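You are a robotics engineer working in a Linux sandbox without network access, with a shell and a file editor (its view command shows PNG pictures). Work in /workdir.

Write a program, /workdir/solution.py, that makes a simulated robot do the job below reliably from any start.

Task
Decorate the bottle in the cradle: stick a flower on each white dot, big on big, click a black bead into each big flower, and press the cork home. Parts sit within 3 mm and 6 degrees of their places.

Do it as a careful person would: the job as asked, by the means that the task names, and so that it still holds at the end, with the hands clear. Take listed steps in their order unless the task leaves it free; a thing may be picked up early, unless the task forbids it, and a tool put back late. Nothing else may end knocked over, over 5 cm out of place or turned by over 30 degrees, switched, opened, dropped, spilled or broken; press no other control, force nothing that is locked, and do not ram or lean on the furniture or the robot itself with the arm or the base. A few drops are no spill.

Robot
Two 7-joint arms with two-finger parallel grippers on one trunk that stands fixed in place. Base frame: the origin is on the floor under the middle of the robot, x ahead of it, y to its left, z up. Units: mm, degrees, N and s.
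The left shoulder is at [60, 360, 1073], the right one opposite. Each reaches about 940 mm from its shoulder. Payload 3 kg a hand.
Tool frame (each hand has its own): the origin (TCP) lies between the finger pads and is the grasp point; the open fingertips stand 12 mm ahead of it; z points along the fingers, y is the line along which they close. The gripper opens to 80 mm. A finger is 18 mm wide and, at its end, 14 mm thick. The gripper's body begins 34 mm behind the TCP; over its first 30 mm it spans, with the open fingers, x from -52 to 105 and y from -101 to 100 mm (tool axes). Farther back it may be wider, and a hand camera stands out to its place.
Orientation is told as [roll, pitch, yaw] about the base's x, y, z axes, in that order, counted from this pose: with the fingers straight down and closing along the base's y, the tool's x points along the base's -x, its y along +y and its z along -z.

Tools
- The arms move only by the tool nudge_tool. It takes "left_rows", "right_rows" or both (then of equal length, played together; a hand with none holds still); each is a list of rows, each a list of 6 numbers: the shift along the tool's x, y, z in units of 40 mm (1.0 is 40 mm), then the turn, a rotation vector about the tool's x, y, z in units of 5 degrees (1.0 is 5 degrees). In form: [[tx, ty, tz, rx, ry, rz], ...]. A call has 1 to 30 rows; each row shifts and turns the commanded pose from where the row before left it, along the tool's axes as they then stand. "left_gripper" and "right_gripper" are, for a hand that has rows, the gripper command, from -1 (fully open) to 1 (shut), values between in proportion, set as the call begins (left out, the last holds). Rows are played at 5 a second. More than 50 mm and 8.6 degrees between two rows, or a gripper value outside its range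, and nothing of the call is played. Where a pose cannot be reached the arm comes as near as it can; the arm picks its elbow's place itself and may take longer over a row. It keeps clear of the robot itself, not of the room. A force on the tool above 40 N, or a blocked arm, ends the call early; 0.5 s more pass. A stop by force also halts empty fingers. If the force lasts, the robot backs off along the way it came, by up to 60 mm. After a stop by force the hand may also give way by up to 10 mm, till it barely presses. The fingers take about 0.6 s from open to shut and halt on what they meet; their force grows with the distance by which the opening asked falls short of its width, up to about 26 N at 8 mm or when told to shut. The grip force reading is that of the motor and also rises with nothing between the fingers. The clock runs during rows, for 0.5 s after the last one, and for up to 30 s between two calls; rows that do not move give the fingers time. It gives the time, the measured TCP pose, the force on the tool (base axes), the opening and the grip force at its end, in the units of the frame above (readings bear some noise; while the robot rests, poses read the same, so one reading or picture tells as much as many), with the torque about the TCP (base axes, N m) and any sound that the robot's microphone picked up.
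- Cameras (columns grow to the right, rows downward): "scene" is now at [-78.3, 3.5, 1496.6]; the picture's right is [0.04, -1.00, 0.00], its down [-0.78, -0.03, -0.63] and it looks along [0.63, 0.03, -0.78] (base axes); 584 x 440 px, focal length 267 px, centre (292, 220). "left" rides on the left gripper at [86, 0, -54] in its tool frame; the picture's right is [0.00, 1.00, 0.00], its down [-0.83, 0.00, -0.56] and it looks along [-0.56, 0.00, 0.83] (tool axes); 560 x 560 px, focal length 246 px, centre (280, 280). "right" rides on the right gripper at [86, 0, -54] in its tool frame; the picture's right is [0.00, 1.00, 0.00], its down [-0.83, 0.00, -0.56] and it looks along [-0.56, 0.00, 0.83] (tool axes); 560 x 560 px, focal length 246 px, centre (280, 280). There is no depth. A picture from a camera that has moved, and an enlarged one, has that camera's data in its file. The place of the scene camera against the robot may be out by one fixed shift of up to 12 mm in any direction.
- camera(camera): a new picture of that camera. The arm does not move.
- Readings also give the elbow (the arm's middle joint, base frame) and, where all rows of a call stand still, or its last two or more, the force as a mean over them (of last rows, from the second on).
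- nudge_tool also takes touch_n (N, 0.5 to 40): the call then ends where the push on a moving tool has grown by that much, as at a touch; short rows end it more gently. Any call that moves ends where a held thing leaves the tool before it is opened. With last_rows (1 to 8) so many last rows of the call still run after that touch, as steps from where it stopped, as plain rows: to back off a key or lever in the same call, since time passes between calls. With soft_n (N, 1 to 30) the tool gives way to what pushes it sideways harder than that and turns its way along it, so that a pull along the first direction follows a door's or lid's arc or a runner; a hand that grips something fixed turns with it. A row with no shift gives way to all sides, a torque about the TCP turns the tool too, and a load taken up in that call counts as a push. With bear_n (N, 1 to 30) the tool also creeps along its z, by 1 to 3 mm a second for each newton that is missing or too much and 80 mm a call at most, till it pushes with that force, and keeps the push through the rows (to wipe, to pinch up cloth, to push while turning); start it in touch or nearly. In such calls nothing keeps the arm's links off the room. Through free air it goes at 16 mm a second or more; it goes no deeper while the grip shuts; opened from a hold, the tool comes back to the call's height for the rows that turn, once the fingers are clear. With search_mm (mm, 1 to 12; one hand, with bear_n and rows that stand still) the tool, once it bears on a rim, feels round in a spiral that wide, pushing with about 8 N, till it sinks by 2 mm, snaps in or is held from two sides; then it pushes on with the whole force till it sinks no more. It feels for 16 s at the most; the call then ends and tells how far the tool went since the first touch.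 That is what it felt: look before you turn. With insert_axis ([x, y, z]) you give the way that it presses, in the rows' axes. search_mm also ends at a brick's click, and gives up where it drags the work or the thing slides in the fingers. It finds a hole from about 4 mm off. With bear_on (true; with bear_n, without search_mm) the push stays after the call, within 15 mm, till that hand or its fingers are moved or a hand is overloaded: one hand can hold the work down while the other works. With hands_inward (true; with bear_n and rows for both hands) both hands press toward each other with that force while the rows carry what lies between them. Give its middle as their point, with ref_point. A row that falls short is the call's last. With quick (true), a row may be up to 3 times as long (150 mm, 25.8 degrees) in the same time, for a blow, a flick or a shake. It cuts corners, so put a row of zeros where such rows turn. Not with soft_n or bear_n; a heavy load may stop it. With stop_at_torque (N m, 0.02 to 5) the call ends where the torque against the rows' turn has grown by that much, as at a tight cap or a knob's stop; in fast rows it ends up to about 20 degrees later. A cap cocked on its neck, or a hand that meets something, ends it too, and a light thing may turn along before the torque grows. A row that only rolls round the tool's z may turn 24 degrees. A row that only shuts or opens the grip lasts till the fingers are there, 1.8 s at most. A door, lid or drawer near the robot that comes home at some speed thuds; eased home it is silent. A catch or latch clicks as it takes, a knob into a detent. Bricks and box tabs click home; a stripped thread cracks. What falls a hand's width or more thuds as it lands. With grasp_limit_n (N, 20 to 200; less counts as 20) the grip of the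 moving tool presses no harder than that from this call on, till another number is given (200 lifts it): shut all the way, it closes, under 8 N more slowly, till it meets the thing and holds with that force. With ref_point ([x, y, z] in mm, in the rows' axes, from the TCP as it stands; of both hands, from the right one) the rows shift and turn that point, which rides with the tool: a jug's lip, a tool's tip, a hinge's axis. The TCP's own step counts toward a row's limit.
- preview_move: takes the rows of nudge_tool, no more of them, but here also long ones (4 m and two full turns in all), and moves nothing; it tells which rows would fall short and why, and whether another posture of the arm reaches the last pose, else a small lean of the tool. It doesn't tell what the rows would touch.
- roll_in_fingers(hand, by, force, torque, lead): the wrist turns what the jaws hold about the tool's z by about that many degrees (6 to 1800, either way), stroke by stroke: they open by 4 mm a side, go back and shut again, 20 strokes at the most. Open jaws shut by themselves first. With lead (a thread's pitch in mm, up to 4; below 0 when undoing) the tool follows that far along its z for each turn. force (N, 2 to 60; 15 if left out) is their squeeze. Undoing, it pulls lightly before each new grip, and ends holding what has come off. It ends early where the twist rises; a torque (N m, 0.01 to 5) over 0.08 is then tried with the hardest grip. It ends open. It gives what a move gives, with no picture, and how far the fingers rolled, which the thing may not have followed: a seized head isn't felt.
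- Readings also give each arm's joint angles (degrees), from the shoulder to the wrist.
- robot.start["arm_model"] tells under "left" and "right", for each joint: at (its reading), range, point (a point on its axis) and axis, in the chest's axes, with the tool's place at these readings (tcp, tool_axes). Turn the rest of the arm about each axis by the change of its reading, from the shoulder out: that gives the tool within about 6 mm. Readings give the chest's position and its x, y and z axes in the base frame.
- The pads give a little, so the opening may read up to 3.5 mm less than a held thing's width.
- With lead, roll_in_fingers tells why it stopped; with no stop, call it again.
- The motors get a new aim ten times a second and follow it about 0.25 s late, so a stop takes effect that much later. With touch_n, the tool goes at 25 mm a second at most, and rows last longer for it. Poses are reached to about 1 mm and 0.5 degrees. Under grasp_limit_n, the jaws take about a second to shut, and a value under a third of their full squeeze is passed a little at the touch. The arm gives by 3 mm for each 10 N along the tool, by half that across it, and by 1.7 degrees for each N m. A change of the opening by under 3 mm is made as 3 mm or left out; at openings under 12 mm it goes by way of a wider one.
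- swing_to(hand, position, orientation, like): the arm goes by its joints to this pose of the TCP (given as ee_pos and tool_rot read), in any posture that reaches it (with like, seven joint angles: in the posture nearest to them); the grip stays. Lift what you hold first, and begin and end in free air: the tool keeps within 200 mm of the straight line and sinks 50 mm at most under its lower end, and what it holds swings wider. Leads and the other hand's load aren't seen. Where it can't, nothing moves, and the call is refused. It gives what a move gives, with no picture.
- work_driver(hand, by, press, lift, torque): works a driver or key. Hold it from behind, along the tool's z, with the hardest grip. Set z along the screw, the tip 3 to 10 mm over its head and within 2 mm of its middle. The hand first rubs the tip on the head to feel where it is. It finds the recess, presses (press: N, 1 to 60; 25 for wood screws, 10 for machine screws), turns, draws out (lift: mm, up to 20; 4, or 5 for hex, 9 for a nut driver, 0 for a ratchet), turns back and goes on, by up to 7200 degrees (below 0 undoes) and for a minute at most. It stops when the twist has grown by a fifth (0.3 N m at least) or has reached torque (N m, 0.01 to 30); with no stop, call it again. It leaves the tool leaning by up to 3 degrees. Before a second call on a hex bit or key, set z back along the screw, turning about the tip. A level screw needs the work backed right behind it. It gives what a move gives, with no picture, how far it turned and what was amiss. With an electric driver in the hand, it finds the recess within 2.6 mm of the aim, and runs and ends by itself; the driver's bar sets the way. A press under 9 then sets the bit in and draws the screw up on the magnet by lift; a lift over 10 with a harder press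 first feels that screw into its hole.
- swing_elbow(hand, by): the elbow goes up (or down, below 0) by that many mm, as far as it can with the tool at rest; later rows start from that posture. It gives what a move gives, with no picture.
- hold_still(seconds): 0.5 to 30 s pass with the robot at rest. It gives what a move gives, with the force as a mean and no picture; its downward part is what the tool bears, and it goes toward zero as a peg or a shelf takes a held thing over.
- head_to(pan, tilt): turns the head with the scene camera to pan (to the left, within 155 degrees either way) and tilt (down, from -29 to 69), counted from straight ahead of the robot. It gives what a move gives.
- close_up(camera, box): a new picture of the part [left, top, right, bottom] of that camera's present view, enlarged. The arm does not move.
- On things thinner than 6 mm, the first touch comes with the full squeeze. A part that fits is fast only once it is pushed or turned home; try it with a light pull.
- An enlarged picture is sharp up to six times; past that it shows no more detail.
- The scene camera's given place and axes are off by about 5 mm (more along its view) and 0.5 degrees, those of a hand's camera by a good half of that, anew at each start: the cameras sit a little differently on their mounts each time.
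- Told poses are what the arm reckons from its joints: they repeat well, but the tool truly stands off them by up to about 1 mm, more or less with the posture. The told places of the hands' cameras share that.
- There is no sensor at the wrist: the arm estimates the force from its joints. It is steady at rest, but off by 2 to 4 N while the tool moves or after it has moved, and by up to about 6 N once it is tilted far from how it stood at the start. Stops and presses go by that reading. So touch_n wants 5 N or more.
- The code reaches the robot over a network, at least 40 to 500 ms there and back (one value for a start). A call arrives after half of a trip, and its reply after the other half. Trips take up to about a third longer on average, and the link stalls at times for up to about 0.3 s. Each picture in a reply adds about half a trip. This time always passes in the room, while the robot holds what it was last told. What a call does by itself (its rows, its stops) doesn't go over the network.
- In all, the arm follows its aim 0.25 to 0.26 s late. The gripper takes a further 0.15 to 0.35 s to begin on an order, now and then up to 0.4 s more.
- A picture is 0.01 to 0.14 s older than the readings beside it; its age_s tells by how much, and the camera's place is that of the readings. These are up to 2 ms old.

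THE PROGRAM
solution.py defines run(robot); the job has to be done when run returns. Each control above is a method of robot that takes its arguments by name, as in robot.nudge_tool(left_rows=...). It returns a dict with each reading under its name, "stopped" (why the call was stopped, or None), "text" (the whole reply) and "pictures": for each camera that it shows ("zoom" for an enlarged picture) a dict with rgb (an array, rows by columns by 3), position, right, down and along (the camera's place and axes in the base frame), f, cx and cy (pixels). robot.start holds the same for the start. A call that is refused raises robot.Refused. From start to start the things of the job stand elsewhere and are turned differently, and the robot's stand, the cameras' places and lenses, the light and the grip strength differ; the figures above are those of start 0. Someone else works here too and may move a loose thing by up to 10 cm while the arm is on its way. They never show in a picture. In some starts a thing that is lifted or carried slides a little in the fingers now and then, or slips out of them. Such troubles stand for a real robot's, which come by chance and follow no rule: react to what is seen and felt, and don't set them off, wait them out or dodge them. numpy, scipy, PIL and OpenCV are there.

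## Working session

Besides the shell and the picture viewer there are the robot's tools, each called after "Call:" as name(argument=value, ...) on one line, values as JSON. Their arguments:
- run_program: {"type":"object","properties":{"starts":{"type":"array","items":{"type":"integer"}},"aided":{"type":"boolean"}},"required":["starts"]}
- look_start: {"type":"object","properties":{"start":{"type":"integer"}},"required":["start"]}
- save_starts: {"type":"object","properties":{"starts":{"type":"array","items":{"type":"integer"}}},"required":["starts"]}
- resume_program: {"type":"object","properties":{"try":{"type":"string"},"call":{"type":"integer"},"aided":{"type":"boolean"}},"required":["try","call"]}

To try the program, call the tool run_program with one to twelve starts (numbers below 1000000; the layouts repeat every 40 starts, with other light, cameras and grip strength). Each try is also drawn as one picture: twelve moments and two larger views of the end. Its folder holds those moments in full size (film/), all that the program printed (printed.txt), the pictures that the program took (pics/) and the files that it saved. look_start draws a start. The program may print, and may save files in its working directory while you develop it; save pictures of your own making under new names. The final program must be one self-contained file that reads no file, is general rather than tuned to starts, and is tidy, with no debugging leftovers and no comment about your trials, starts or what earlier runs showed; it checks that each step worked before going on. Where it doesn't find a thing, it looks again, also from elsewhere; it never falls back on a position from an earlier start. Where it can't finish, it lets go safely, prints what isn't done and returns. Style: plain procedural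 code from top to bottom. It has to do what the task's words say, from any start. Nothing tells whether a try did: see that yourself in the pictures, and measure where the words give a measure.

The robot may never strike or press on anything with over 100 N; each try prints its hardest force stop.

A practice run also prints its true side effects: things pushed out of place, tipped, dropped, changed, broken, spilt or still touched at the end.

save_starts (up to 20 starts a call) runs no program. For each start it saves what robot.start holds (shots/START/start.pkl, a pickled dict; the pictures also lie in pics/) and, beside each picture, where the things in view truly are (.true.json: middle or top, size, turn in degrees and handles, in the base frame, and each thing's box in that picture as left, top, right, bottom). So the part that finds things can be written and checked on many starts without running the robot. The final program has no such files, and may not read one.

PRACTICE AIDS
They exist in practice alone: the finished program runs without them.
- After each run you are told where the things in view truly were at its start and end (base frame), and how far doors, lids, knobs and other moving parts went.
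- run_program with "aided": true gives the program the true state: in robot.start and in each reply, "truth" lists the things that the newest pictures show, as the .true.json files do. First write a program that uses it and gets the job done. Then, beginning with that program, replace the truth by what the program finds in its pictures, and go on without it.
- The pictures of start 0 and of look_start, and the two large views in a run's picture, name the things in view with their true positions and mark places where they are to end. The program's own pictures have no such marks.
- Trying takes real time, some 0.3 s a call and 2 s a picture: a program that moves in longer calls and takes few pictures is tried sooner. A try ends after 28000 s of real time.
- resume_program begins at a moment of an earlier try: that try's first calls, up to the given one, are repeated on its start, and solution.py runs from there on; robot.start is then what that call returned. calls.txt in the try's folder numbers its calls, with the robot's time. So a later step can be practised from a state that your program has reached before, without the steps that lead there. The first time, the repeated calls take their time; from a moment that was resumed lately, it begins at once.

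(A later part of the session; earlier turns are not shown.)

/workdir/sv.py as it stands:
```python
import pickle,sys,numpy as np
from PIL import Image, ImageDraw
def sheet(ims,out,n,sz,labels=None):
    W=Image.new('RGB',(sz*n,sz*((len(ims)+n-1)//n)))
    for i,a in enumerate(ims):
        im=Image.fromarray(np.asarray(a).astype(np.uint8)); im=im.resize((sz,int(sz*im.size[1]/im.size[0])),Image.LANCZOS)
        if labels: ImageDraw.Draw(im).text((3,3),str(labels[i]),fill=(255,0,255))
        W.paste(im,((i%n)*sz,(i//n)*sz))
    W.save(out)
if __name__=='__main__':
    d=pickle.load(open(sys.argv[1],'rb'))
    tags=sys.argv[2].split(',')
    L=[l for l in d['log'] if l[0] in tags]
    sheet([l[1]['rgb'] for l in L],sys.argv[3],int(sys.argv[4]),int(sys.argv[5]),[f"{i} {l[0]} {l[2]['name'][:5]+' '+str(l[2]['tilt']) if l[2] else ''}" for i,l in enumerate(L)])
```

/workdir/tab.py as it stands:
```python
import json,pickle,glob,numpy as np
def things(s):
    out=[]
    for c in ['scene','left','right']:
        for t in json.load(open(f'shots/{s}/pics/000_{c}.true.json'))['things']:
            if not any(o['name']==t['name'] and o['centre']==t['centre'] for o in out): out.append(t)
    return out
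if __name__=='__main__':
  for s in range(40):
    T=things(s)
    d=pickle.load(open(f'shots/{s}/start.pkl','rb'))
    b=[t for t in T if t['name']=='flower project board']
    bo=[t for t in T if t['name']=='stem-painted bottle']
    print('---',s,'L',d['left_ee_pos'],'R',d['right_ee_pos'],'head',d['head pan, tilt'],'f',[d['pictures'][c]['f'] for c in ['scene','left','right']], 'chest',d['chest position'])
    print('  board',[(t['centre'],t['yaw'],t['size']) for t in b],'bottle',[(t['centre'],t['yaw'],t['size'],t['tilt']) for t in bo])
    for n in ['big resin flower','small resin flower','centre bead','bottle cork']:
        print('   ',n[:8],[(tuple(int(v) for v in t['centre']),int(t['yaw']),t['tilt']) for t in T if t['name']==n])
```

```bash
cd /workdir; cat src/h_plan.py src/i_act.py src/j_job.py dev/tools.py dev/ex8.py mk.sh
```

```text
# ---------------------------------------------------------------- planning

def in_hand(part, pose):
    """A part of the room in the frame of the tool."""
    axes = axes_of(pose)
    return dict(part, centre=(part["centre"] - pose[:3]) @ axes, axes=axes.T @ part["axes"])


def in_room(held, pose):
    axes = axes_of(pose)
    return dict(held, centre=pose[:3] + axes @ held["centre"], axes=axes @ held["axes"])


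def width_of(held):
    return np.ptp(points_of(held)[:, 1])


def shortfall(kind, centres, axes):
    """How far short of its seat a held part must stay to keep the fingertips off the work."""
    corners = block([-PAD_HALF_WIDTH, PAD_HALF_WIDTH], [0], [FINGERTIP, -6], 0)[:, :3]
    ahead = (centres * axes).sum(-1) - (axes @ corners.T).min(-1)
    return np.maximum(0, ahead - SHOULDER[kind] + 0.7)


def wound(poses):
    """The poses at each winding of the wrist, and for each the row that it came from."""
    poses = np.c_[poses[:, :5], (poses[:, 5] + 180) % 360 - 180]
    every = np.vstack([poses + [0, 0, 0, 0, 0, turns * 360] for turns in (0, -1, 1)])
    keep = np.abs(every[:, 5]) < 275
    return every[keep], np.tile(np.arange(len(poses)), 3)[keep]


def pose_costs(hand, poses, openings, columns):
    """What speaks against each pose: nearness of obstacles, strain, and the way there."""
    costs = np.full(len(poses), np.inf)
    for opening in np.unique(openings):
        rows = np.flatnonzero(np.broadcast_to(openings, len(poses)) == opening)
        rows = rows[clearance(poses[rows], opening, columns) > 0.2]
        if len(rows):
            gaps = clearance(poses[rows] + np.r_[4 * UP, 0, 0, 0], opening, columns)
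            costs[rows] = 3 * np.exp(-gaps / 2)
    free = np.isfinite(costs)
    if free.any():
        costs[free] += strain(hand, poses[free]) + effort(hand, poses[free]) / 4
    return costs


def grips(hand, part, to_fit):
    """Poses in which the fingers would hold the part, with an opening and a cost for each.

    A grip `to_fit` has to be square to the part and to leave its lower end free.
    """
    kind, axis = part["kind"], part["axes"][:, 2]
    across = part["axes"][:, 0] if abs(axis[2]) > 0.98 else np.cross(UP, axis)
    first = np.degrees(np.arctan2(across[1], across[0])) - 90
    rolls = (0, -10, 10, -20, 20, -30, 30) if kind == "cork" else (0,)
    angles = np.array([[0, 0, 0, roll, pitch, first + yaw] for roll in rolls
                       for pitch in range(-35, 51, 5) for yaw in range(0, 360, 9)])
    skew = np.degrees(np.arcsin(np.abs(axes_of(angles)[:, :, 1] @ axis).clip(0, 1)))
    keep = skew < (10 if to_fit else 91 if kind == "bead" else 35)
    angles, skew = angles[keep], skew[keep]
    axes = axes_of(angles)
    spans = np.einsum("pi,ni->np", points_of(part) - part["centre"], axes[:, :, 1])
    widths = np.ptp(spans, axis=1)
    openings = np.ceil(widths / 2) * 2 + 5
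    middles = part["centre"] + axes[:, :, 1] * (spans.max(1) + spans.min(1))[:, None] / 2
    forward = unit(np.cross(axes[:, :, 1], UP))
    columns = [column for column in obstacles(part) if gap_beside(to_bench(part["centre"]), column) < 60]
    tips = np.array([np.vstack([fingertips(opening), fingertips(width - 1)])[:, :3]
                     for opening, width in zip(openings, widths)]) @ axes.transpose(0, 2, 1)
    lying = np.einsum("nij,i->nj", axes, axis)
    patch = block(*[size * np.array([-1, 0, 1]) for size in CONTACT[kind]], [0], 0)[:, :2]
    patch = (patch[:, :1] * lying[:, None, ::2]
             + patch[:, 1:] * unit(lying[:, None, 2::-2] * [1, -1] + 1e-9))
    best, poses = np.full(len(angles), np.inf), angles.copy()
    for offset in np.arange(-7.5, 8, 1.5):
        places = middles - axes[:, :, 2] * (2 if kind == "cork" else 5) + forward * offset
        points = to_bench(places[:, None] + tips)
        least = (ground_under(points, columns, 1.2) + 0.7 - points[..., 2]).max(1).clip(0)
        for lift in (0, 0.7, 1.5, 2.5):
            lifted = places + np.outer(least + lift, UP)
            centres = np.einsum("nij,ni->nj", axes, part["centre"] - lifted)
            touches = centres[:, None, ::2] + patch
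            margins = np.minimum(PAD_HALF_WIDTH - np.abs(touches[..., 0]), FINGERTIP - touches[..., 1])
            hold = np.clip(margins / 3 + 0.5, 0, 1).mean(1)
            short = shortfall(kind, centres, lying) * to_fit
            costs = 6 * (1 - hold) + 0.02 * np.abs(centres[:, 0]) + 0.6 * short + 0.05 * lift
            costs[(hold < 0.4) | (short > MAY_STOP_SHORT[kind] - 0.05)] = np.inf
            poses[costs < best, :3] = lifted[costs < best]
            best = np.minimum(best, costs)
    best += np.minimum(skew, 25) / 6 + np.abs(angles[:, 3]) / 15 + np.abs(angles[:, 4]) / 60
    if FAMILY[kind] == "flower":
        best += 1.5 * (widths - widths.min()) / (0.045 * widths.min())
    poses, rows = wound(poses[np.isfinite(best)])
    best, openings = best[np.isfinite(best)][rows], openings[np.isfinite(best)][rows]
    return poses, openings, best + pose_costs(hand, poses, openings, obstacles(part))


def poses_about(centre, axis, point, pointing):
    """Poses, all round an axis of the room, that lay a point and a line of the tool on it."""
    first = Rotation.align_vectors([axis], [pointing])[0].as_matrix()
    axes = turn(np.outer(np.arange(0, 360, 6), axis)) @ first
    poses = np.c_[centre - axes @ point, angles_of(axes)]
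    return wound(poses[(np.abs(poses[:, 3]) < 45) & (np.abs(poses[:, 4]) < 83)])[0]


def seatings(hand, held, seat, but=None):
    """Poses in which the held part would sit in its seat, with a cost for each."""
    kind, pointing = held["kind"], unit(held["axes"][:, 2] * [1, 0, 1])
    short = shortfall(kind, held["centre"], pointing)
    centre = seat["centre"] + seat["axis"] * (SHOULDER[kind] + short)
    poses = poses_about(centre, seat["axis"], held["centre"], pointing)
    costs = pose_costs(hand, poses, width_of(held) + 4, obstacles(but))
    return poses, costs + np.abs(poses[:, 3]) / 15


def layings(hand, held, but=None):
    """Poses that would lay the held part on a free spot of the board, ready for a better grip."""
    columns = [column for column in obstacles(but) if column not in (TABLE, BOARD, SHEET)]
    spots = block(np.arange(-180, 281, 20), np.arange(-100, 41, 20), [BOARD_TOP], 0)[:, :3]
    room = np.min([gap_beside(spots, column) for column in columns], 0)
    room = np.minimum(room, 25 + np.abs(gap_beside(spots, SHEET)))
    handy = np.abs(np.linalg.norm(from_bench(spots) - SHOULDERS[hand], axis=1) - 680)
    shared = np.max([np.linalg.norm(from_bench(spots) - place, axis=1) for place in SHOULDERS.values()], 0)
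    spot = spots[np.argmax(6 * room.clip(max=50) - handy / 2 - (shared - 780).clip(0))]
    spot = from_bench([spot[0], spot[1], ground_under(spot, GROUND)])
    poses = np.array([pose_with(spot, held["centre"], 0, pitch, yaw)
                      for pitch in range(-35, 51, 5) for yaw in range(-260, 261, 20)])
    bottoms = carried(poses, points_of(held))[..., 2].min(1)
    lowest = np.minimum(bottoms, carried(poses, fingertips(30)[:, :3])[..., 2].min(1))
    poses[:, 2] += spot[2] + 0.8 - lowest
    axes = axes_of(poses) @ held["axes"][:, 2]
    tilts = angle_between(axes, UP)
    if FAMILY[held["kind"]] == "flower":
        costs = np.where(tilts < 35, tilts / 15, 6 + np.abs(tilts - 88) / 8)
    else:
        way = from_bench([-1, 0, 0]) - from_bench([0, 0, 0]) if held["kind"] == "cork" else SHOULDERS[hand] - spot
        costs = np.abs(tilts - 90) / 10 + angle_between(axes * [1, 1, 0] + 1e-9, way * [1, 1, 0]) / 40
    costs += (bottoms - lowest) / 3
    rows = cheapest(costs, 150)
    return poses[rows], costs[rows] + pose_costs(hand, poses[rows], width_of(held) + 8, obstacles(but))


def plans(part, seat):
    """Ways to pick a part up, best first: to fit it in a seat or, with none, to lay it down anew."""
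    found = []
    for hand in state["hands"]:
        poses, openings, costs = grips(hand, part, seat is not None)
        onward = {}
        for k in cheapest(costs, 300):
            if len(found) > 5 and costs[k] > sorted(plan["cost"] for plan in found)[5]:
                break
            held = in_hand(part, poses[k])
            lean = round(np.degrees(np.arctan2(*held["axes"][::2, 2])) / 5)
            if lean not in onward:
                ends = seatings(hand, held, seat, part) if seat else layings(hand, held, part)
                onward[lean] = ends[1].min(initial=np.inf)
            if np.isfinite(onward[lean]):
                found.append({"hand": hand, "pose": poses[k], "opening": openings[k],
                              "cost": costs[k] + onward[lean]})
    return sorted(found, key=lambda plan: plan["cost"])


# ---------------------------------------------------------------- handling

def creep(hand, pose, touch):
    """Move slowly to a pose. Tells whether something was touched on the way."""
    stopped = go(hand, [pose], step=1.5, touch_n=touch)
    if stopped and "as much as was asked" not in stopped:
        raise Trouble(f"the {hand} arm was stopped: {stopped}")
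    return bool(stopped)


def rise(hand, height=25):
    """Lift the hand straight up."""
    move(hand, [shifted(state[hand]["pose"], UP * height)], step=12)


def let_go(hand):
    """Open the fingers a little, leave the part where it is, and lift the hand off it."""
    arm = state[hand]
    arm["held"] = None
    set_opening(hand, arm["opening"] + 7)
    rise(hand)


def check_grip(hand):
    held = state[hand]["held"]
    if state[hand]["opening"] < 0.6 * np.ptp(np.vstack(SHAPES[held["kind"]]), axis=0).min() + 2:
        state[hand]["held"] = None
        raise Trouble(f"the {NAMES[held['kind']]} is not between the fingers")


def pick(part, plan):
    """Take a part as planned. Tells whether the hand could get there."""
    hand, pose = plan["hand"], plan["pose"]
    make_room_for(hand)
    if not travel(hand, shifted(pose, UP * 30), plan["opening"] + 8, [pose]):
        return False
    seen = fit_part(part, [close_up(hand, part["centre"], 32)], (3, 3, 0.5, 1, 1, 3))
    log('hover', seen)  # DEV
    forget(part)
    if seen["match"] < 0.6 * part["match"]:
        raise Trouble(f"the {NAMES[part['kind']]} is no longer where it was")
    pose = shifted(pose, seen["centre"] - part["centre"])
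    move(hand, [shifted(pose, UP * 14)], opening=plan["opening"])
    move(hand, [shifted(pose, UP * 6)], step=4)
    if creep(hand, pose, 7) and state[hand]["pose"][2] > pose[2] + 2:
        raise Trouble(f"the fingers did not get round the {NAMES[part['kind']]}")
    held = in_hand(seen, state[hand]["pose"])
    print('   at grip', (state[hand]["pose"] - pose).round(1))  # DEV
    play(hand, [STILL] * 6, opening=0)
    state[hand]["held"] = dict(held, centre=held["centre"] * [1, 0, 1])
    check_grip(hand)
    rise(hand)
    check_grip(hand)
    return True


def lay_down(hand):
    """Lay the held part on a free spot of the board."""
    held = state[hand]["held"]
    poses, costs = layings(hand, held)
    for k in cheapest(costs, 12):
        if travel(hand, shifted(poses[k], UP * 20), then=[poses[k]]):
            check_grip(hand)
            move(hand, [shifted(poses[k], UP * 6)], step=5)
            creep(hand, poses[k], 6)
            laid = in_room(held, state[hand]["pose"])
            let_go(hand)
            state["loose"].append({"kind": held["kind"], "centre": laid["centre"], "axes": laid["axes"], "sure": 2})
            return state["loose"][-1]
    raise Trouble(f"there is no way to lay the {NAMES[held['kind']]} down")


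def fetch(kind, seat):
    """Get a part into a grip from which it can be fitted, laying it down anew where needed."""
    near = seat["centre"]
    for _ in range(6):
        part = find(kind, near)
        state["last seen"] = part["centre"]
        for plan in plans(part, seat)[:6]:
            log('plan', part, plan)  # DEV
            if pick(part, plan):
                return plan["hand"]
        for plan in plans(part, None)[:8]:
            log('stage', part, plan)  # DEV
            if pick(part, plan):
                near = state["last seen"] = lay_down(plan["hand"])["centre"]
                break
        else:
            raise Trouble(f"the {NAMES[kind]} cannot be gripped where it lies")
    raise Trouble(f"the {NAMES[kind]} would not lie well for a grip")


def look_at_held(hand, view):
    """Measure again how the held part sits between the pads."""
    arm = state[hand]
    check_grip(hand)
    held = arm["held"]
    pointing = unit(held["axes"][:, 2] * [1, 0, 1])
    frame = np.c_[np.cross([0, 1, 0], pointing), [0, 1, 0], pointing]
    square = Rotation.align_vectors([pointing], [held["axes"][:, 2]])[0].as_matrix() @ held["axes"]
    fits = [fit_part(in_room(dict(held, axes=turn(pointing * spin) @ square), arm["pose"]), [view],
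                     (2, 0.3, 1, 0.5, 2, 15), axes_of(arm["pose"]) @ frame)
            for spin in ((0, -20, 20) if FAMILY[held["kind"]] == "flower" else (0,))]
    seen = max(fits, key=lambda fit: fit["match"])
    log('held', seen, was=held, now=in_hand(seen, arm["pose"]))  # DEV
    if seen["match"] < 0.45:
        raise Trouble(f"the {NAMES[held['kind']]} does not sit well in the fingers")
    arm["held"] = in_hand(seen, arm["pose"])


def seated(hand, seat, like):
    """The pose, nearest in its angles to a given one, that has the held part in its seat."""
    held = state[hand]["held"]
    pointing = unit(held["axes"][:, 2] * [1, 0, 1])
    tool = axes_of(like)
    tool = Rotation.align_vectors([seat["axis"]], [tool @ pointing])[0].as_matrix() @ tool
    angles = angles_of(tool)
    angles[2] += 360 * round((like[5] - angles[2]) / 360)
    height = SHOULDER[held["kind"]] + shortfall(held["kind"], held["centre"], pointing)
    return pose_with(seat["centre"] + seat["axis"] * height, held["centre"], *angles)


def bring(hand, seat):
    """Carry the held part to where the camera sees it and its seat. Gives the seated pose."""
    poses, costs = seatings(hand, state[hand]["held"], seat)
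    for k in cheapest(costs, 15):
        over = shifted(poses[k], seat["axis"] * 22)
        aside = np.cross(axes_of(over)[:, 1], UP) * (22 + 0.4 * max(0, over[4] - 30))
        hover = shifted(over, aside if seat["axis"][2] > 0.5 else 25 * seat["axis"] + 6 * UP)
        if travel(hand, hover, then=[over, poses[k]]):
            return poses[k]
    raise Trouble(f"the {hand} hand cannot bring the {NAMES[state[hand]['held']['kind']]} to its place")


def push(hand, direction, force, seconds):
    """Press on from a touch till the force is reached, hold it, and ease off again.

    The hand gives way to side forces. Gives the point that the tool reached under the force.
    """
    arm = state[hand]
    axes, gone = axes_of(arm["pose"]), np.zeros(3)
    for _ in range(20):
        felt = arm["force"] - arm["idle force"]
        missing = force + felt @ direction
        print('     push %.1f' % (gone @ direction), arm["pose"][:3].round(1), felt.round(1), state.get('snap'))  # DEV
        if missing < 1.5:
            break
        sideways = felt - direction * (felt @ direction)
        step = direction * np.clip(missing / 4, 0.8, 3) + np.clip(sideways / 12, -0.6, 0.6)
        gone += step
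        if play(hand, [[*(step @ axes / 80), 0, 0, 0]] * 2 + [STILL] * 2):
            return arm["pose"][:3]
    state["robot"].hold_still(seconds=seconds)
    reached = arm["pose"][:3]
    play(hand, [[*(-gone @ axes / 160), 0, 0, 0]] * 4)
    return reached


def press(hand, point, direction, force, seconds, but=None):
    """Press on a point with the shut fingertips. Gives how far past the point they came."""
    arm = state[hand]
    poses, costs, tips = [], [], []
    for lean in (0, -15, 15, -30, 30, 45, 60, 75, -60, -75):
        pointing = turn([0, lean, 0]) @ UP
        tip = np.array([PAD_HALF_WIDTH * np.sign(pointing[0].round(3)), 0, FINGERTIP])
        ways = poses_about(point - direction, direction, tip, pointing)
        if len(ways):
            poses += list(ways)
            tips += [tip] * len(ways)
            costs += list(pose_costs(hand, ways, 0, obstacles(but)) + abs(lean) / 30 + np.abs(ways[:, 3]) / 15)
    for k in cheapest(costs, 15):
        if travel(hand, shifted(poses[k], -14 * direction), 0, [poses[k]]):
            move(hand, [shifted(poses[k], -5 * direction)], step=3)
            arm["idle force"] = arm["force"]
            print('   press pose', poses[k].round(1))  # DEV
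            if not creep(hand, shifted(poses[k], 9 * direction), 6):
                raise Trouble("the fingertips met nothing to press on")
            reached = push(hand, direction, force, seconds)
            depth = (reached + axes_of(poses[k]) @ tips[k] - point) @ direction
            move(hand, [shifted(poses[k], -14 * direction)], step=8)
            return depth
    raise Trouble(f"the {hand} hand cannot reach the place to press")


# ---------------------------------------------------------------- the job

def dot_for(hand, dot):
    """This hand's own measure of a dot."""
    return min(state[hand]["dots"], key=lambda own: np.linalg.norm(own["centre"] - dot["centre"]))


def stick_flower(dot):
    kind = "big" if dot["radius"] > 8.5 else "small"
    hand = fetch(kind, {"centre": dot["centre"], "axis": UP})
    arm = state[hand]
    seat = {"centre": dot_for(hand, dot)["centre"], "axis": UP}
    pose = bring(hand, seat)
    state["last seen"] = seat["centre"]
    look_at_held(hand, close_up(hand, in_room(arm["held"], arm["pose"])["centre"], 20))
    view = close_up(hand, seat["centre"], 20)
    centre, radius, seen = find_circle(view, smooth_colours(view)[0], seat["centre"], dot["radius"], 4)
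    print('   dot', (centre - seat["centre"]).round(1), round(radius, 1), round(seen, 2))  # DEV
    if seen < 0.5 or abs(radius - dot["radius"]) > 1:
        raise Trouble("the dot is not where it was")
    seat["centre"] = centre
    pose = seated(hand, seat, pose)
    for _ in range(3):
        move(hand, [shifted(pose, UP * 20), shifted(pose, UP * 9)], step=8)
        move(hand, [shifted(pose, UP * 4)], step=3)
        touched = creep(hand, shifted(pose, -4 * UP), 6)
        check_grip(hand)
        flower = in_room(arm["held"], arm["pose"])
        flower["centre"][2] = centre[2] + SHOULDER[kind]
        flower = fit_part(flower, [close_up(hand, flower["centre"], 20)], (2, 2, 0.1, 1, 1, 5))
        miss = (flower["centre"] - centre) * [1, 1, 0]
        log('contact', flower, touched=touched, off=(arm["pose"] - pose).round(1), miss=miss.round(1))  # DEV
        if np.linalg.norm(miss) < 1.2:
            break
        pose = shifted(pose, (arm["pose"][:3] - pose[:3]) * [1, 1, 0] - miss)
        rise(hand, 8)
    let_go(hand)
    flower["sure"] = 9
    state["placed"].append(flower)
    depth = press(hand, flower["centre"] + UP * SHOULDER[kind], -UP, 20, 3)
    print('   pressed', round(depth, 1))  # DEV
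    dot["flower"] = flower


def click_bead(dot):
    flower = dot["flower"]
    seat = {"centre": flower["centre"] + UP * SHOULDER["big"], "axis": UP}
    hand = fetch("bead", seat)
    arm = state[hand]
    pose = bring(hand, seat)
    state["last seen"] = seat["centre"]
    look_at_held(hand, close_up(hand, in_room(arm["held"], arm["pose"])["centre"], 14))
    view = close_up(hand, seat["centre"], 20)
    flower = fit_part(flower, [view], (3, 3, 0.3, 0.5, 0.5, 5))
    centre, radius, seen = find_circle(view, -smooth_colours(view)[1], flower["centre"] + UP * SHOULDER["big"], 2.8, 1.2)
    log('hole', flower, off=(centre - flower["centre"]).round(2), r=round(radius, 2), seen=seen)  # DEV
    seat["centre"] = centre
    pose = seated(hand, seat, pose)
    move(hand, [shifted(pose, UP * 22), shifted(pose, UP * 13)], step=8)
    move(hand, [shifted(pose, UP * 7)], step=3)
    print('   over', (arm["pose"] - pose).round(1), pose.round(), 'short', shortfall("bead", arm["held"]["centre"], arm["held"]["axes"][:, 2]))  # DEV
    close_up(hand, seat["centre"], 20)  # DEV
    touched = creep(hand, pose, 6)
    print('   in', touched, (arm["pose"] - pose).round(1), arm["force"])  # DEV
    close_up(hand, seat["centre"], 20); truth('bead', centre)  # DEV
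    let_go(hand)
    close_up(hand, seat["centre"], 20); truth('bead', centre)  # DEV
    bead = {"kind": "bead", "centre": centre + UP * SHOULDER["bead"], "axes": np.eye(3), "sure": 9}
    state["placed"].append(bead)
    depth = press(hand, bead["centre"] + UP * 9, -UP, 30, 1)
    print('   pressed', round(depth - 3, 1))  # DEV
    close_up(hand, seat["centre"], 20); truth('bead', centre)  # DEV


def fit_cork():
    along = state["bench"]["axes"][:, 0]
    seat = {"centre": from_bench([MOUTH, 0, 0]), "axis": -along}
    hand = fetch("cork", seat)
    arm = state[hand]
    seat = {"centre": from_bench([MOUTH, 0, 0]), "axis": -state["bench"]["axes"][:, 0]}
    pose = bring(hand, seat)
    look_at_held(hand, close_up(hand, in_room(arm["held"], arm["pose"])["centre"], 34))
    close_up(hand, seat["centre"], 30)  # DEV
    pose = seated(hand, seat, pose)
    move(hand, [shifted(pose, seat["axis"] * 18)], step=3)
    touched = creep(hand, pose, 12)
    print('   in', touched, ((arm["pose"] - pose)[:3] @ state["bench"]["axes"]).round(1), arm["force"])  # DEV
    close_up(hand, seat["centre"], 40); truth('cork', seat["centre"])  # DEV
    cork = in_room(arm["held"], arm["pose"])
    let_go(hand)
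    close_up(hand, seat["centre"], 40); truth('cork', seat["centre"])  # DEV
    cork["sure"] = 9
    state["placed"].append(cork)
    depth = press(hand, cork["centre"] + seat["axis"] * 9.5, -seat["axis"], 30, 1, cork)
    print('   pressed', round(depth, 1))  # DEV
    rise(hand, 30); close_up(hand, seat["centre"], 40); truth('cork', seat["centre"])  # DEV


def prepare(robot):
    """Find the bottle, calibrate the hands' cameras on it, and look over the bench."""
    state.clear()
    state.update(robot=robot, loose=[], placed=[])
    for hand in HANDS:
        state[hand] = {"pose": np.zeros(6), "mount": np.zeros(9), "held": None}
    note(robot.start)
    for hand in HANDS:
        park(hand)
    state["bench"] = find_bottle()
    state["hands"] = [hand for hand in HANDS if calibrate(hand)]
    survey([-40], 150, 330)


import pickle, time
TR=[]; NP=[0]
TN={'big resin flower':'big','small resin flower':'small','centre bead':'bead','bottle cork':'cork','stem-painted bottle':'bottle','flower project board':'board'}
def spy(robot):
    for name in ('camera','close_up'):
        def f(_g=getattr(robot,name),**k):
            r=_g(**k); NP[0]+=1
            if r.get('truth'): TR[:]=r['truth']
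            return r
        setattr(robot,name,f)
def true_near(kind,c):
    T=[t for t in TR if FAMILY.get(TN.get(t['name']),TN.get(t['name']))==FAMILY.get(kind,kind)]
    return min(T,key=lambda t:np.linalg.norm(np.array(t['centre'])-c)) if T else None
def truth(kind,c):
    t=true_near(kind,c)
    if t: print('   TRUE',kind,((np.array(t['centre'])-c)@state['bench']['axes']).round(1),'tilt',t['tilt'],'yaw',t['yaw'])
def log(tag,part,plan=None,was=None,now=None,**k):
    s='  %s p%d %s %s tilt %.0f m %.2f'%(tag,NP[0],part['kind'],to_bench(part['centre']).round().astype(int),tilt_of(part),part.get('match',0))
    t=true_near(part['kind'],part['centre'])
    if plan:
        s='  %s %s %s op %d cost %.1f c %s'%(tag,plan['hand'],plan['pose'].round().astype(int),plan['opening'],plan['cost'],in_hand(part,plan['pose'])['centre'].round(1))
    elif t: s+=' err %s tt %d'%((part['centre']-part['axes'][:,2]*{'bead':2,'cork':8}.get(part['kind'],0)-t['centre']).round(1),t['tilt'])
    if was: s+=' c %s d %s dang %.1f'%(now['centre'].round(1),(now['centre']-was['centre']).round(1),angle_between(now['axes'][:,2],was['axes'][:,2]))
    print(s,*['%s %s'%kv for kv in k.items()])
def heard(r):
    for line in r['text'].splitlines():
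        if line.startswith('heard'): print('   SOUND',line[:100],r.get('heard'))
    if r['stopped'] and 'as much as was asked' not in r['stopped']: print('   STOP',r['stopped'])
def run(robot):
    spy(robot); t0=time.time()
    prepare(robot)
    print('loose',[(p['kind'],to_bench(p['centre'])[:2].round().tolist()) for p in state['loose'] if p['sure']>SURE])
    dots=sorted(state[state['hands'][0]]['dots'],key=lambda d:-d['radius'])
    print('FLOWER'); stick_flower(dots[0])
    print('BEAD'); click_bead(dots[0])
    print('CORK'); fit_cork()
    print('real',round(time.time()-t0))
#!/bin/bash
cd /workdir; cat src/[a-j]_*.py dev/tools.py dev/$1.py > solution.py; python3 -m pyflakes solution.py 2>/dev/null; python3 -m py_compile solution.py
```

```bash
cd /workdir; ls runs | tail -5; ls runs/017*; ls runs/017*/pics | tail -30; cat runs/017*/printed.txt | tail -60; tail -50 runs/017*/calls.txt | cut -c1-200
```

```text
014_start24
014_start31
015_start0
016_start0
017_start0
calls.txt
film
film.png
pics
printed.txt
solution.py
124_zoom.json
124_zoom.png
133_zoom.json
133_zoom.png
134_zoom.json
134_zoom.png
137_zoom.json
137_zoom.png
140_zoom.json
140_zoom.png
143_zoom.json
143_zoom.png
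160_zoom.json
160_zoom.png
164_zoom.json
164_zoom.png
167_zoom.json
167_zoom.png
174_zoom.json
174_zoom.png
183_zoom.json
183_zoom.png
184_zoom.json
184_zoom.png
188_zoom.json
188_zoom.png
191_zoom.json
191_zoom.png
223_zoom.json
223_zoom.png
     push 9.4 [578.1  48.8 834.7] [-2.9 -3.4 17. ] None
     push 10.2 [578.2  48.9 834.7] [-3.1 -1.6 18.3] None
     push 11.1 [578.3  49.  834.4] [-1.2 -1.6 19.9] None
   pressed -0.4
BEAD
  fit p24 bead [  45 -147  -15] tilt 91 m 0.91 err [-0.1 -0.3  0.6] tt 90
  plan left [ 495  -59  783    0  -10 -171] op 19 cost 4.9 c [-5.4  0.   9.1]
  hover p25 bead [  44 -148  -16] tilt 90 m 0.81 err [-0.8 -0.3  0.2] tt 90
   at grip [ 0.3 -0.3  0.5  0.   0.2  0.1]
  held p26 bead [ 29 -50  58] tilt 1 m 0.52 err [-0.9 -0.9  0.4] tt 1 c [-4.5  0.   8.4] d [ 1.   0.  -1.2] dang 9.0
  hole p27 big [31 -8 26] tilt 1 m 0.64 err [-0.2 -0.2  0.2] tt 0 off [-0.59 -0.47  4.5 ] r 2.82 seen 1.0
   over [-0.1  0.3  7.5  0.9 -0.1  0.8] [ 571.   43.  833.   -0.   81. -138.] short 1.8188560731343622
   in True [ 0.4 -0.   2.6 -1.6  0.2 -1.6] [-1.3  0.7  1.8]
   TRUE bead [0.1 1.  4.3] tilt 1 yaw -147.0
   TRUE bead [0.1 1.  4.3] tilt 0 yaw -147.0
   press pose [ 576.2   48.3  847.6    0.    -0.  -138. ]
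     push 0.0 [576.   48.5 846.5] [-0.2 -0.6  2.1] None
     push 3.0 [576.4  48.3 846.3] [-1.9  0.5  8. ] None
     push 6.0 [576.4  48.2 846.1] [-2.   1.6 13.8] None
   SOUND heard: snap snap
     push 9.0 [576.1  48.3 845.1] [-3.2  1.3 16.9] None
     push 12.0 [576.3  48.1 845. ] [-4.6  2.3 23.4] None
     push 13.7 [576.5  47.9 844.9] [-5.2  2.6 25.4] None
     push 14.8 [576.6  47.8 844.9] [-3.7  2.8 27.1] None
     push 15.6 [576.6  47.8 844.9] [-3.7  1.3 28.7] None
   pressed -1.3
   TRUE bead [0.8 1.7 3.3] tilt 0 yaw -149.0
CORK
  fit p33 cork [-226    5   -6] tilt 90 m 0.76 err [-0.3 -0.2  0.2] tt 90
  plan right [403 239 787   0   0 135] op 37 cost 3.9 c [0. 0. 2.]
  hover p34 cork [-226    5   -6] tilt 90 m 0.79 err [-0.3 -0.1  0.5] tt 90
   at grip [-0.1  0.1  0.2  0.2  0.   0.2]
  held p35 cork [-159    0    6] tilt 90 m 0.82 err [-0.1  0.8  1. ] tt 90 c [-0.4 -0.3  2.2] d [-0.6 -0.3  0.1] dang 0.6
   in False [-0.8 -0.2  0. ] [-3.3 -0.3 -0.8]
   TRUE cork [-2.6 -0.  -0. ] tilt 90 yaw -138.0
   TRUE cork [-4. -0. -0.] tilt 90 yaw -133.0
   press pose [462.  173.7 793.2  -2.1  45.  133.6]
     push 0.0 [462.8 172.5 793.5] [ 0.1  1.5 -0.9] None
     push 3.0 [463.2 172.5 794.1] [-2.2  3.9  0.1] None
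     push 6.0 [463.7 171.9 794.1] [-4.7  6.2  0.1] None
     push 9.0 [466.2 169.8 794.4] [-5.3  5.6 -0.2] None
     push 12.0 [469.3 166.8 793.9] [-4.   5.4 -0.6] None
     push 15.0 [471.7 164.7 793.5] [-4.   5.7 -1.2] None
     push 18.0 [473.6 161.8 793.6] [-3.7  4.9 -1.4] None
     push 21.0 [475.3 160.7 793.5] [-5.5  5.5 -1.4] None
     push 24.0 [478.  158.5 793.7] [-6.2  6.2 -0.6] None
     push 27.0 [480.5 156.2 793.6] [-4.1  4.7 -1. ] None
     push 30.0 [481.5 154.6 793.4] [-4.9  6.6 -1.1] None
     push 33.0 [484.2 152.1 793.1] [-4.4  5.7 -0.5] None
     push 36.0 [485.  150.7 793.2] [-5.2  6.6 -0.9] None
     push 39.0 [487.6 148.4 793.2] [-4.4  5.4 -0.4] None
     push 42.0 [489.9 146.2 793.1] [-4.3  6.  -0.2] None
     push 45.0 [493.3 143.4 792.6] [-4.5  4.7 -1.4] None
     push 48.0 [494.3 141.5 792.5] [-5.8  5.3 -1.9] None
     push 51.0 [496.9 139.7 792.1] [-5.8  3.8 -1.6] None
     push 54.0 [499.  137.  792.7] [-4.3  3.5 -0.8] None
     push 57.0 [501.2 134.5 792.2] [-3.9  3.1 -1.5] None
   pressed 56.7
   TRUE cork [54.   4.2 -0. ] tilt 90 yaw -136.0
real 349
140 228.1 s preview_move
141 234.7 s nudge_tool
142 235.1 s preview_move
143 240.5 s nudge_tool
144 241.8 s nudge_tool
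145 242.2 s close_up
146 243.7 s nudge_tool
147 245.5 s nudge_tool
148 247.8 s nudge_tool
149 250.0 s nudge_tool
150 251.8 s nudge_tool
151 252.1 s preview_move
152 253.7 s nudge_tool
153 253.9 s close_up
154 254.4 s close_up
155 257.9 s nudge_tool
156 261.5 s nudge_tool
157 261.8 s close_up
158 263.9 s nudge_tool
159 265.7 s nudge_tool
160 266.0 s close_up
161 266.6 s preview_move
162 269.6 s nudge_tool
163 271.4 s nudge_tool
164 274.0 s nudge_tool
165 275.6 s nudge_tool
166 277.2 s nudge_tool
167 278.9 s nudge_tool
168 280.5 s nudge_tool
169 282.1 s nudge_tool
170 283.6 s nudge_tool
171 285.2 s nudge_tool
172 286.8 s nudge_tool
173 288.4 s nudge_tool
174 290.0 s nudge_tool
175 291.6 s nudge_tool
176 293.2 s nudge_tool
177 294.8 s nudge_tool
178 296.4 s nudge_tool
179 298.0 s nudge_tool
180 299.6 s nudge_tool
181 301.2 s nudge_tool
182 302.8 s nudge_tool
183 304.4 s nudge_tool
184 306.0 s nudge_tool
185 307.7 s hold_still
186 309.3 s nudge_tool
187 311.0 s nudge_tool
188 312.7 s nudge_tool
189 313.0 s close_up
```

View /workdir/start0/pics/000_scene.png

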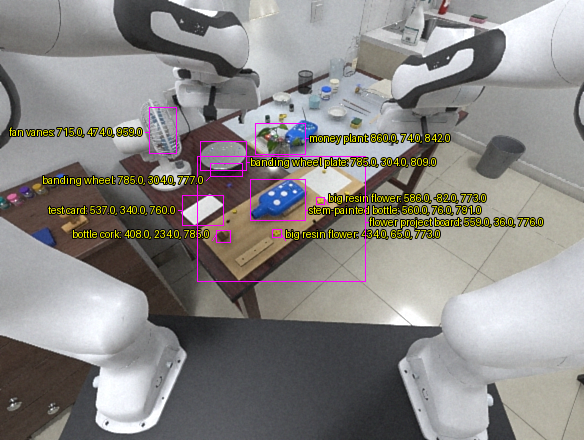

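```bash
cd /workdir; python3 mont.py /tmp/m.png 3 500 runs/017_start0/pics/{183,184,188,191,223}_zoom.png; cat mont.py; ls runs/017_start0/film; cat lib.py; cat t15.py
```

```text
import sys
from PIL import Image, ImageDraw
out=sys.argv[1]; n=int(sys.argv[2]); sz=int(sys.argv[3]); fs=sys.argv[4:]
W=Image.new('RGB',(sz*n,sz*((len(fs)+n-1)//n)))
for i,f in enumerate(fs):
    im=Image.open(f).convert('RGB'); im.thumbnail((sz,sz),Image.LANCZOS)
    ImageDraw.Draw(im).text((3,3),f.split('/')[-1],fill=(255,0,0))
    W.paste(im,((i%n)*sz,(i//n)*sz))
W.save(out)
00_0s.png
01_13s.png
02_42s.png
03_65s.png
04_82s.png
05_99s.png
06_125s.png
07_153s.png
08_186s.png
09_221s.png
10_276s.png
11_313s.png
import glob,pickle,sys
src=''.join(open(f).read() for f in sorted(glob.glob('/workdir/src/[a-z]_*.py')))
exec(compile(src,'src','exec'),globals())
from sv import sheet
TN={'big resin flower':'big','small resin flower':'small','centre bead':'bead','bottle cork':'cork'}
def surveys():
    return [(f.split('/')[-2],pickle.load(open(f,'rb'))) for f in sorted(glob.glob('/workdir/runs/*/survey.pkl'))]
from lib import *
import lib,time
from tab import things
class Rb: pass
def setup(s):
    rb=Rb(); rb.start=pickle.load(open(f'shots/{s}/start.pkl','rb'))
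    T=things(s); state.clear(); state.update(robot=rb,loose=[],placed=[],hands=HANDS)
    for h in HANDS: state[h]=dict(pose=np.array(PARKED[h],float),opening=80)
    bo=[t for t in T if t['name']=='stem-painted bottle']; bd=[t for t in T if t['name']=='flower project board']
    if bo: c,A=np.array(bo[0]['centre']),turn(UP*(bo[0]['yaw']-90))
    elif bd: A=turn(UP*bd[0]['yaw']); c=np.array(bd[0]['centre'])-A@[27.5,-30,-15]
    else: return None
    state['bench']=dict(kind='bottle',centre=c,axes=A)
    return T
DOTS=[('big',-14.3,-21.6),('big',31.8,-7.5),('big',-0.3,23.3),('small',66.6,-25.7),('small',46.6,27.3),('small',79.1,8.4)]
if __name__=='__main__':
  for s in map(int,sys.argv[1:]):
    T=setup(s); t0=time.time()
    if T is None: continue
    state['placed']=[dict(kind=k,centre=from_bench([u,v,26.5]),axes=np.eye(3),sure=9) for k,u,v in DOTS]
    out=[]
    for i in range(3):
        seat=dict(centre=state['placed'][i]['centre']+UP*4.5,axis=UP); row=[]
        for h in HANDS:
            r=[]
            for p in (-35,-30,-25,-20,-15,-10):
                a=np.radians(-p); d=np.array([np.sin(a),0,np.cos(a)]); st=np.array([-np.cos(a),0,np.sin(a)])
                c=d*(d@[9,0,12]-5.1)+st*(st@[-9,0,12]-3.2-2.5)
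                held=dict(kind='bead',centre=c,axes=np.c_[np.cross([0,1,0],-st),[0,1,0],-st])
                P,C=seatings(h,held,seat)
                r.append('%.1f'%C.min() if np.isfinite(C.min()) else '-')
            row.append(' '.join(r))
        out.append(' | '.join(row))
    if s<6 or '- -' in ' '.join(out): print(s,state['bench']['centre'][:2],' || '.join(out),'%.0fs'%(time.time()-t0))
```

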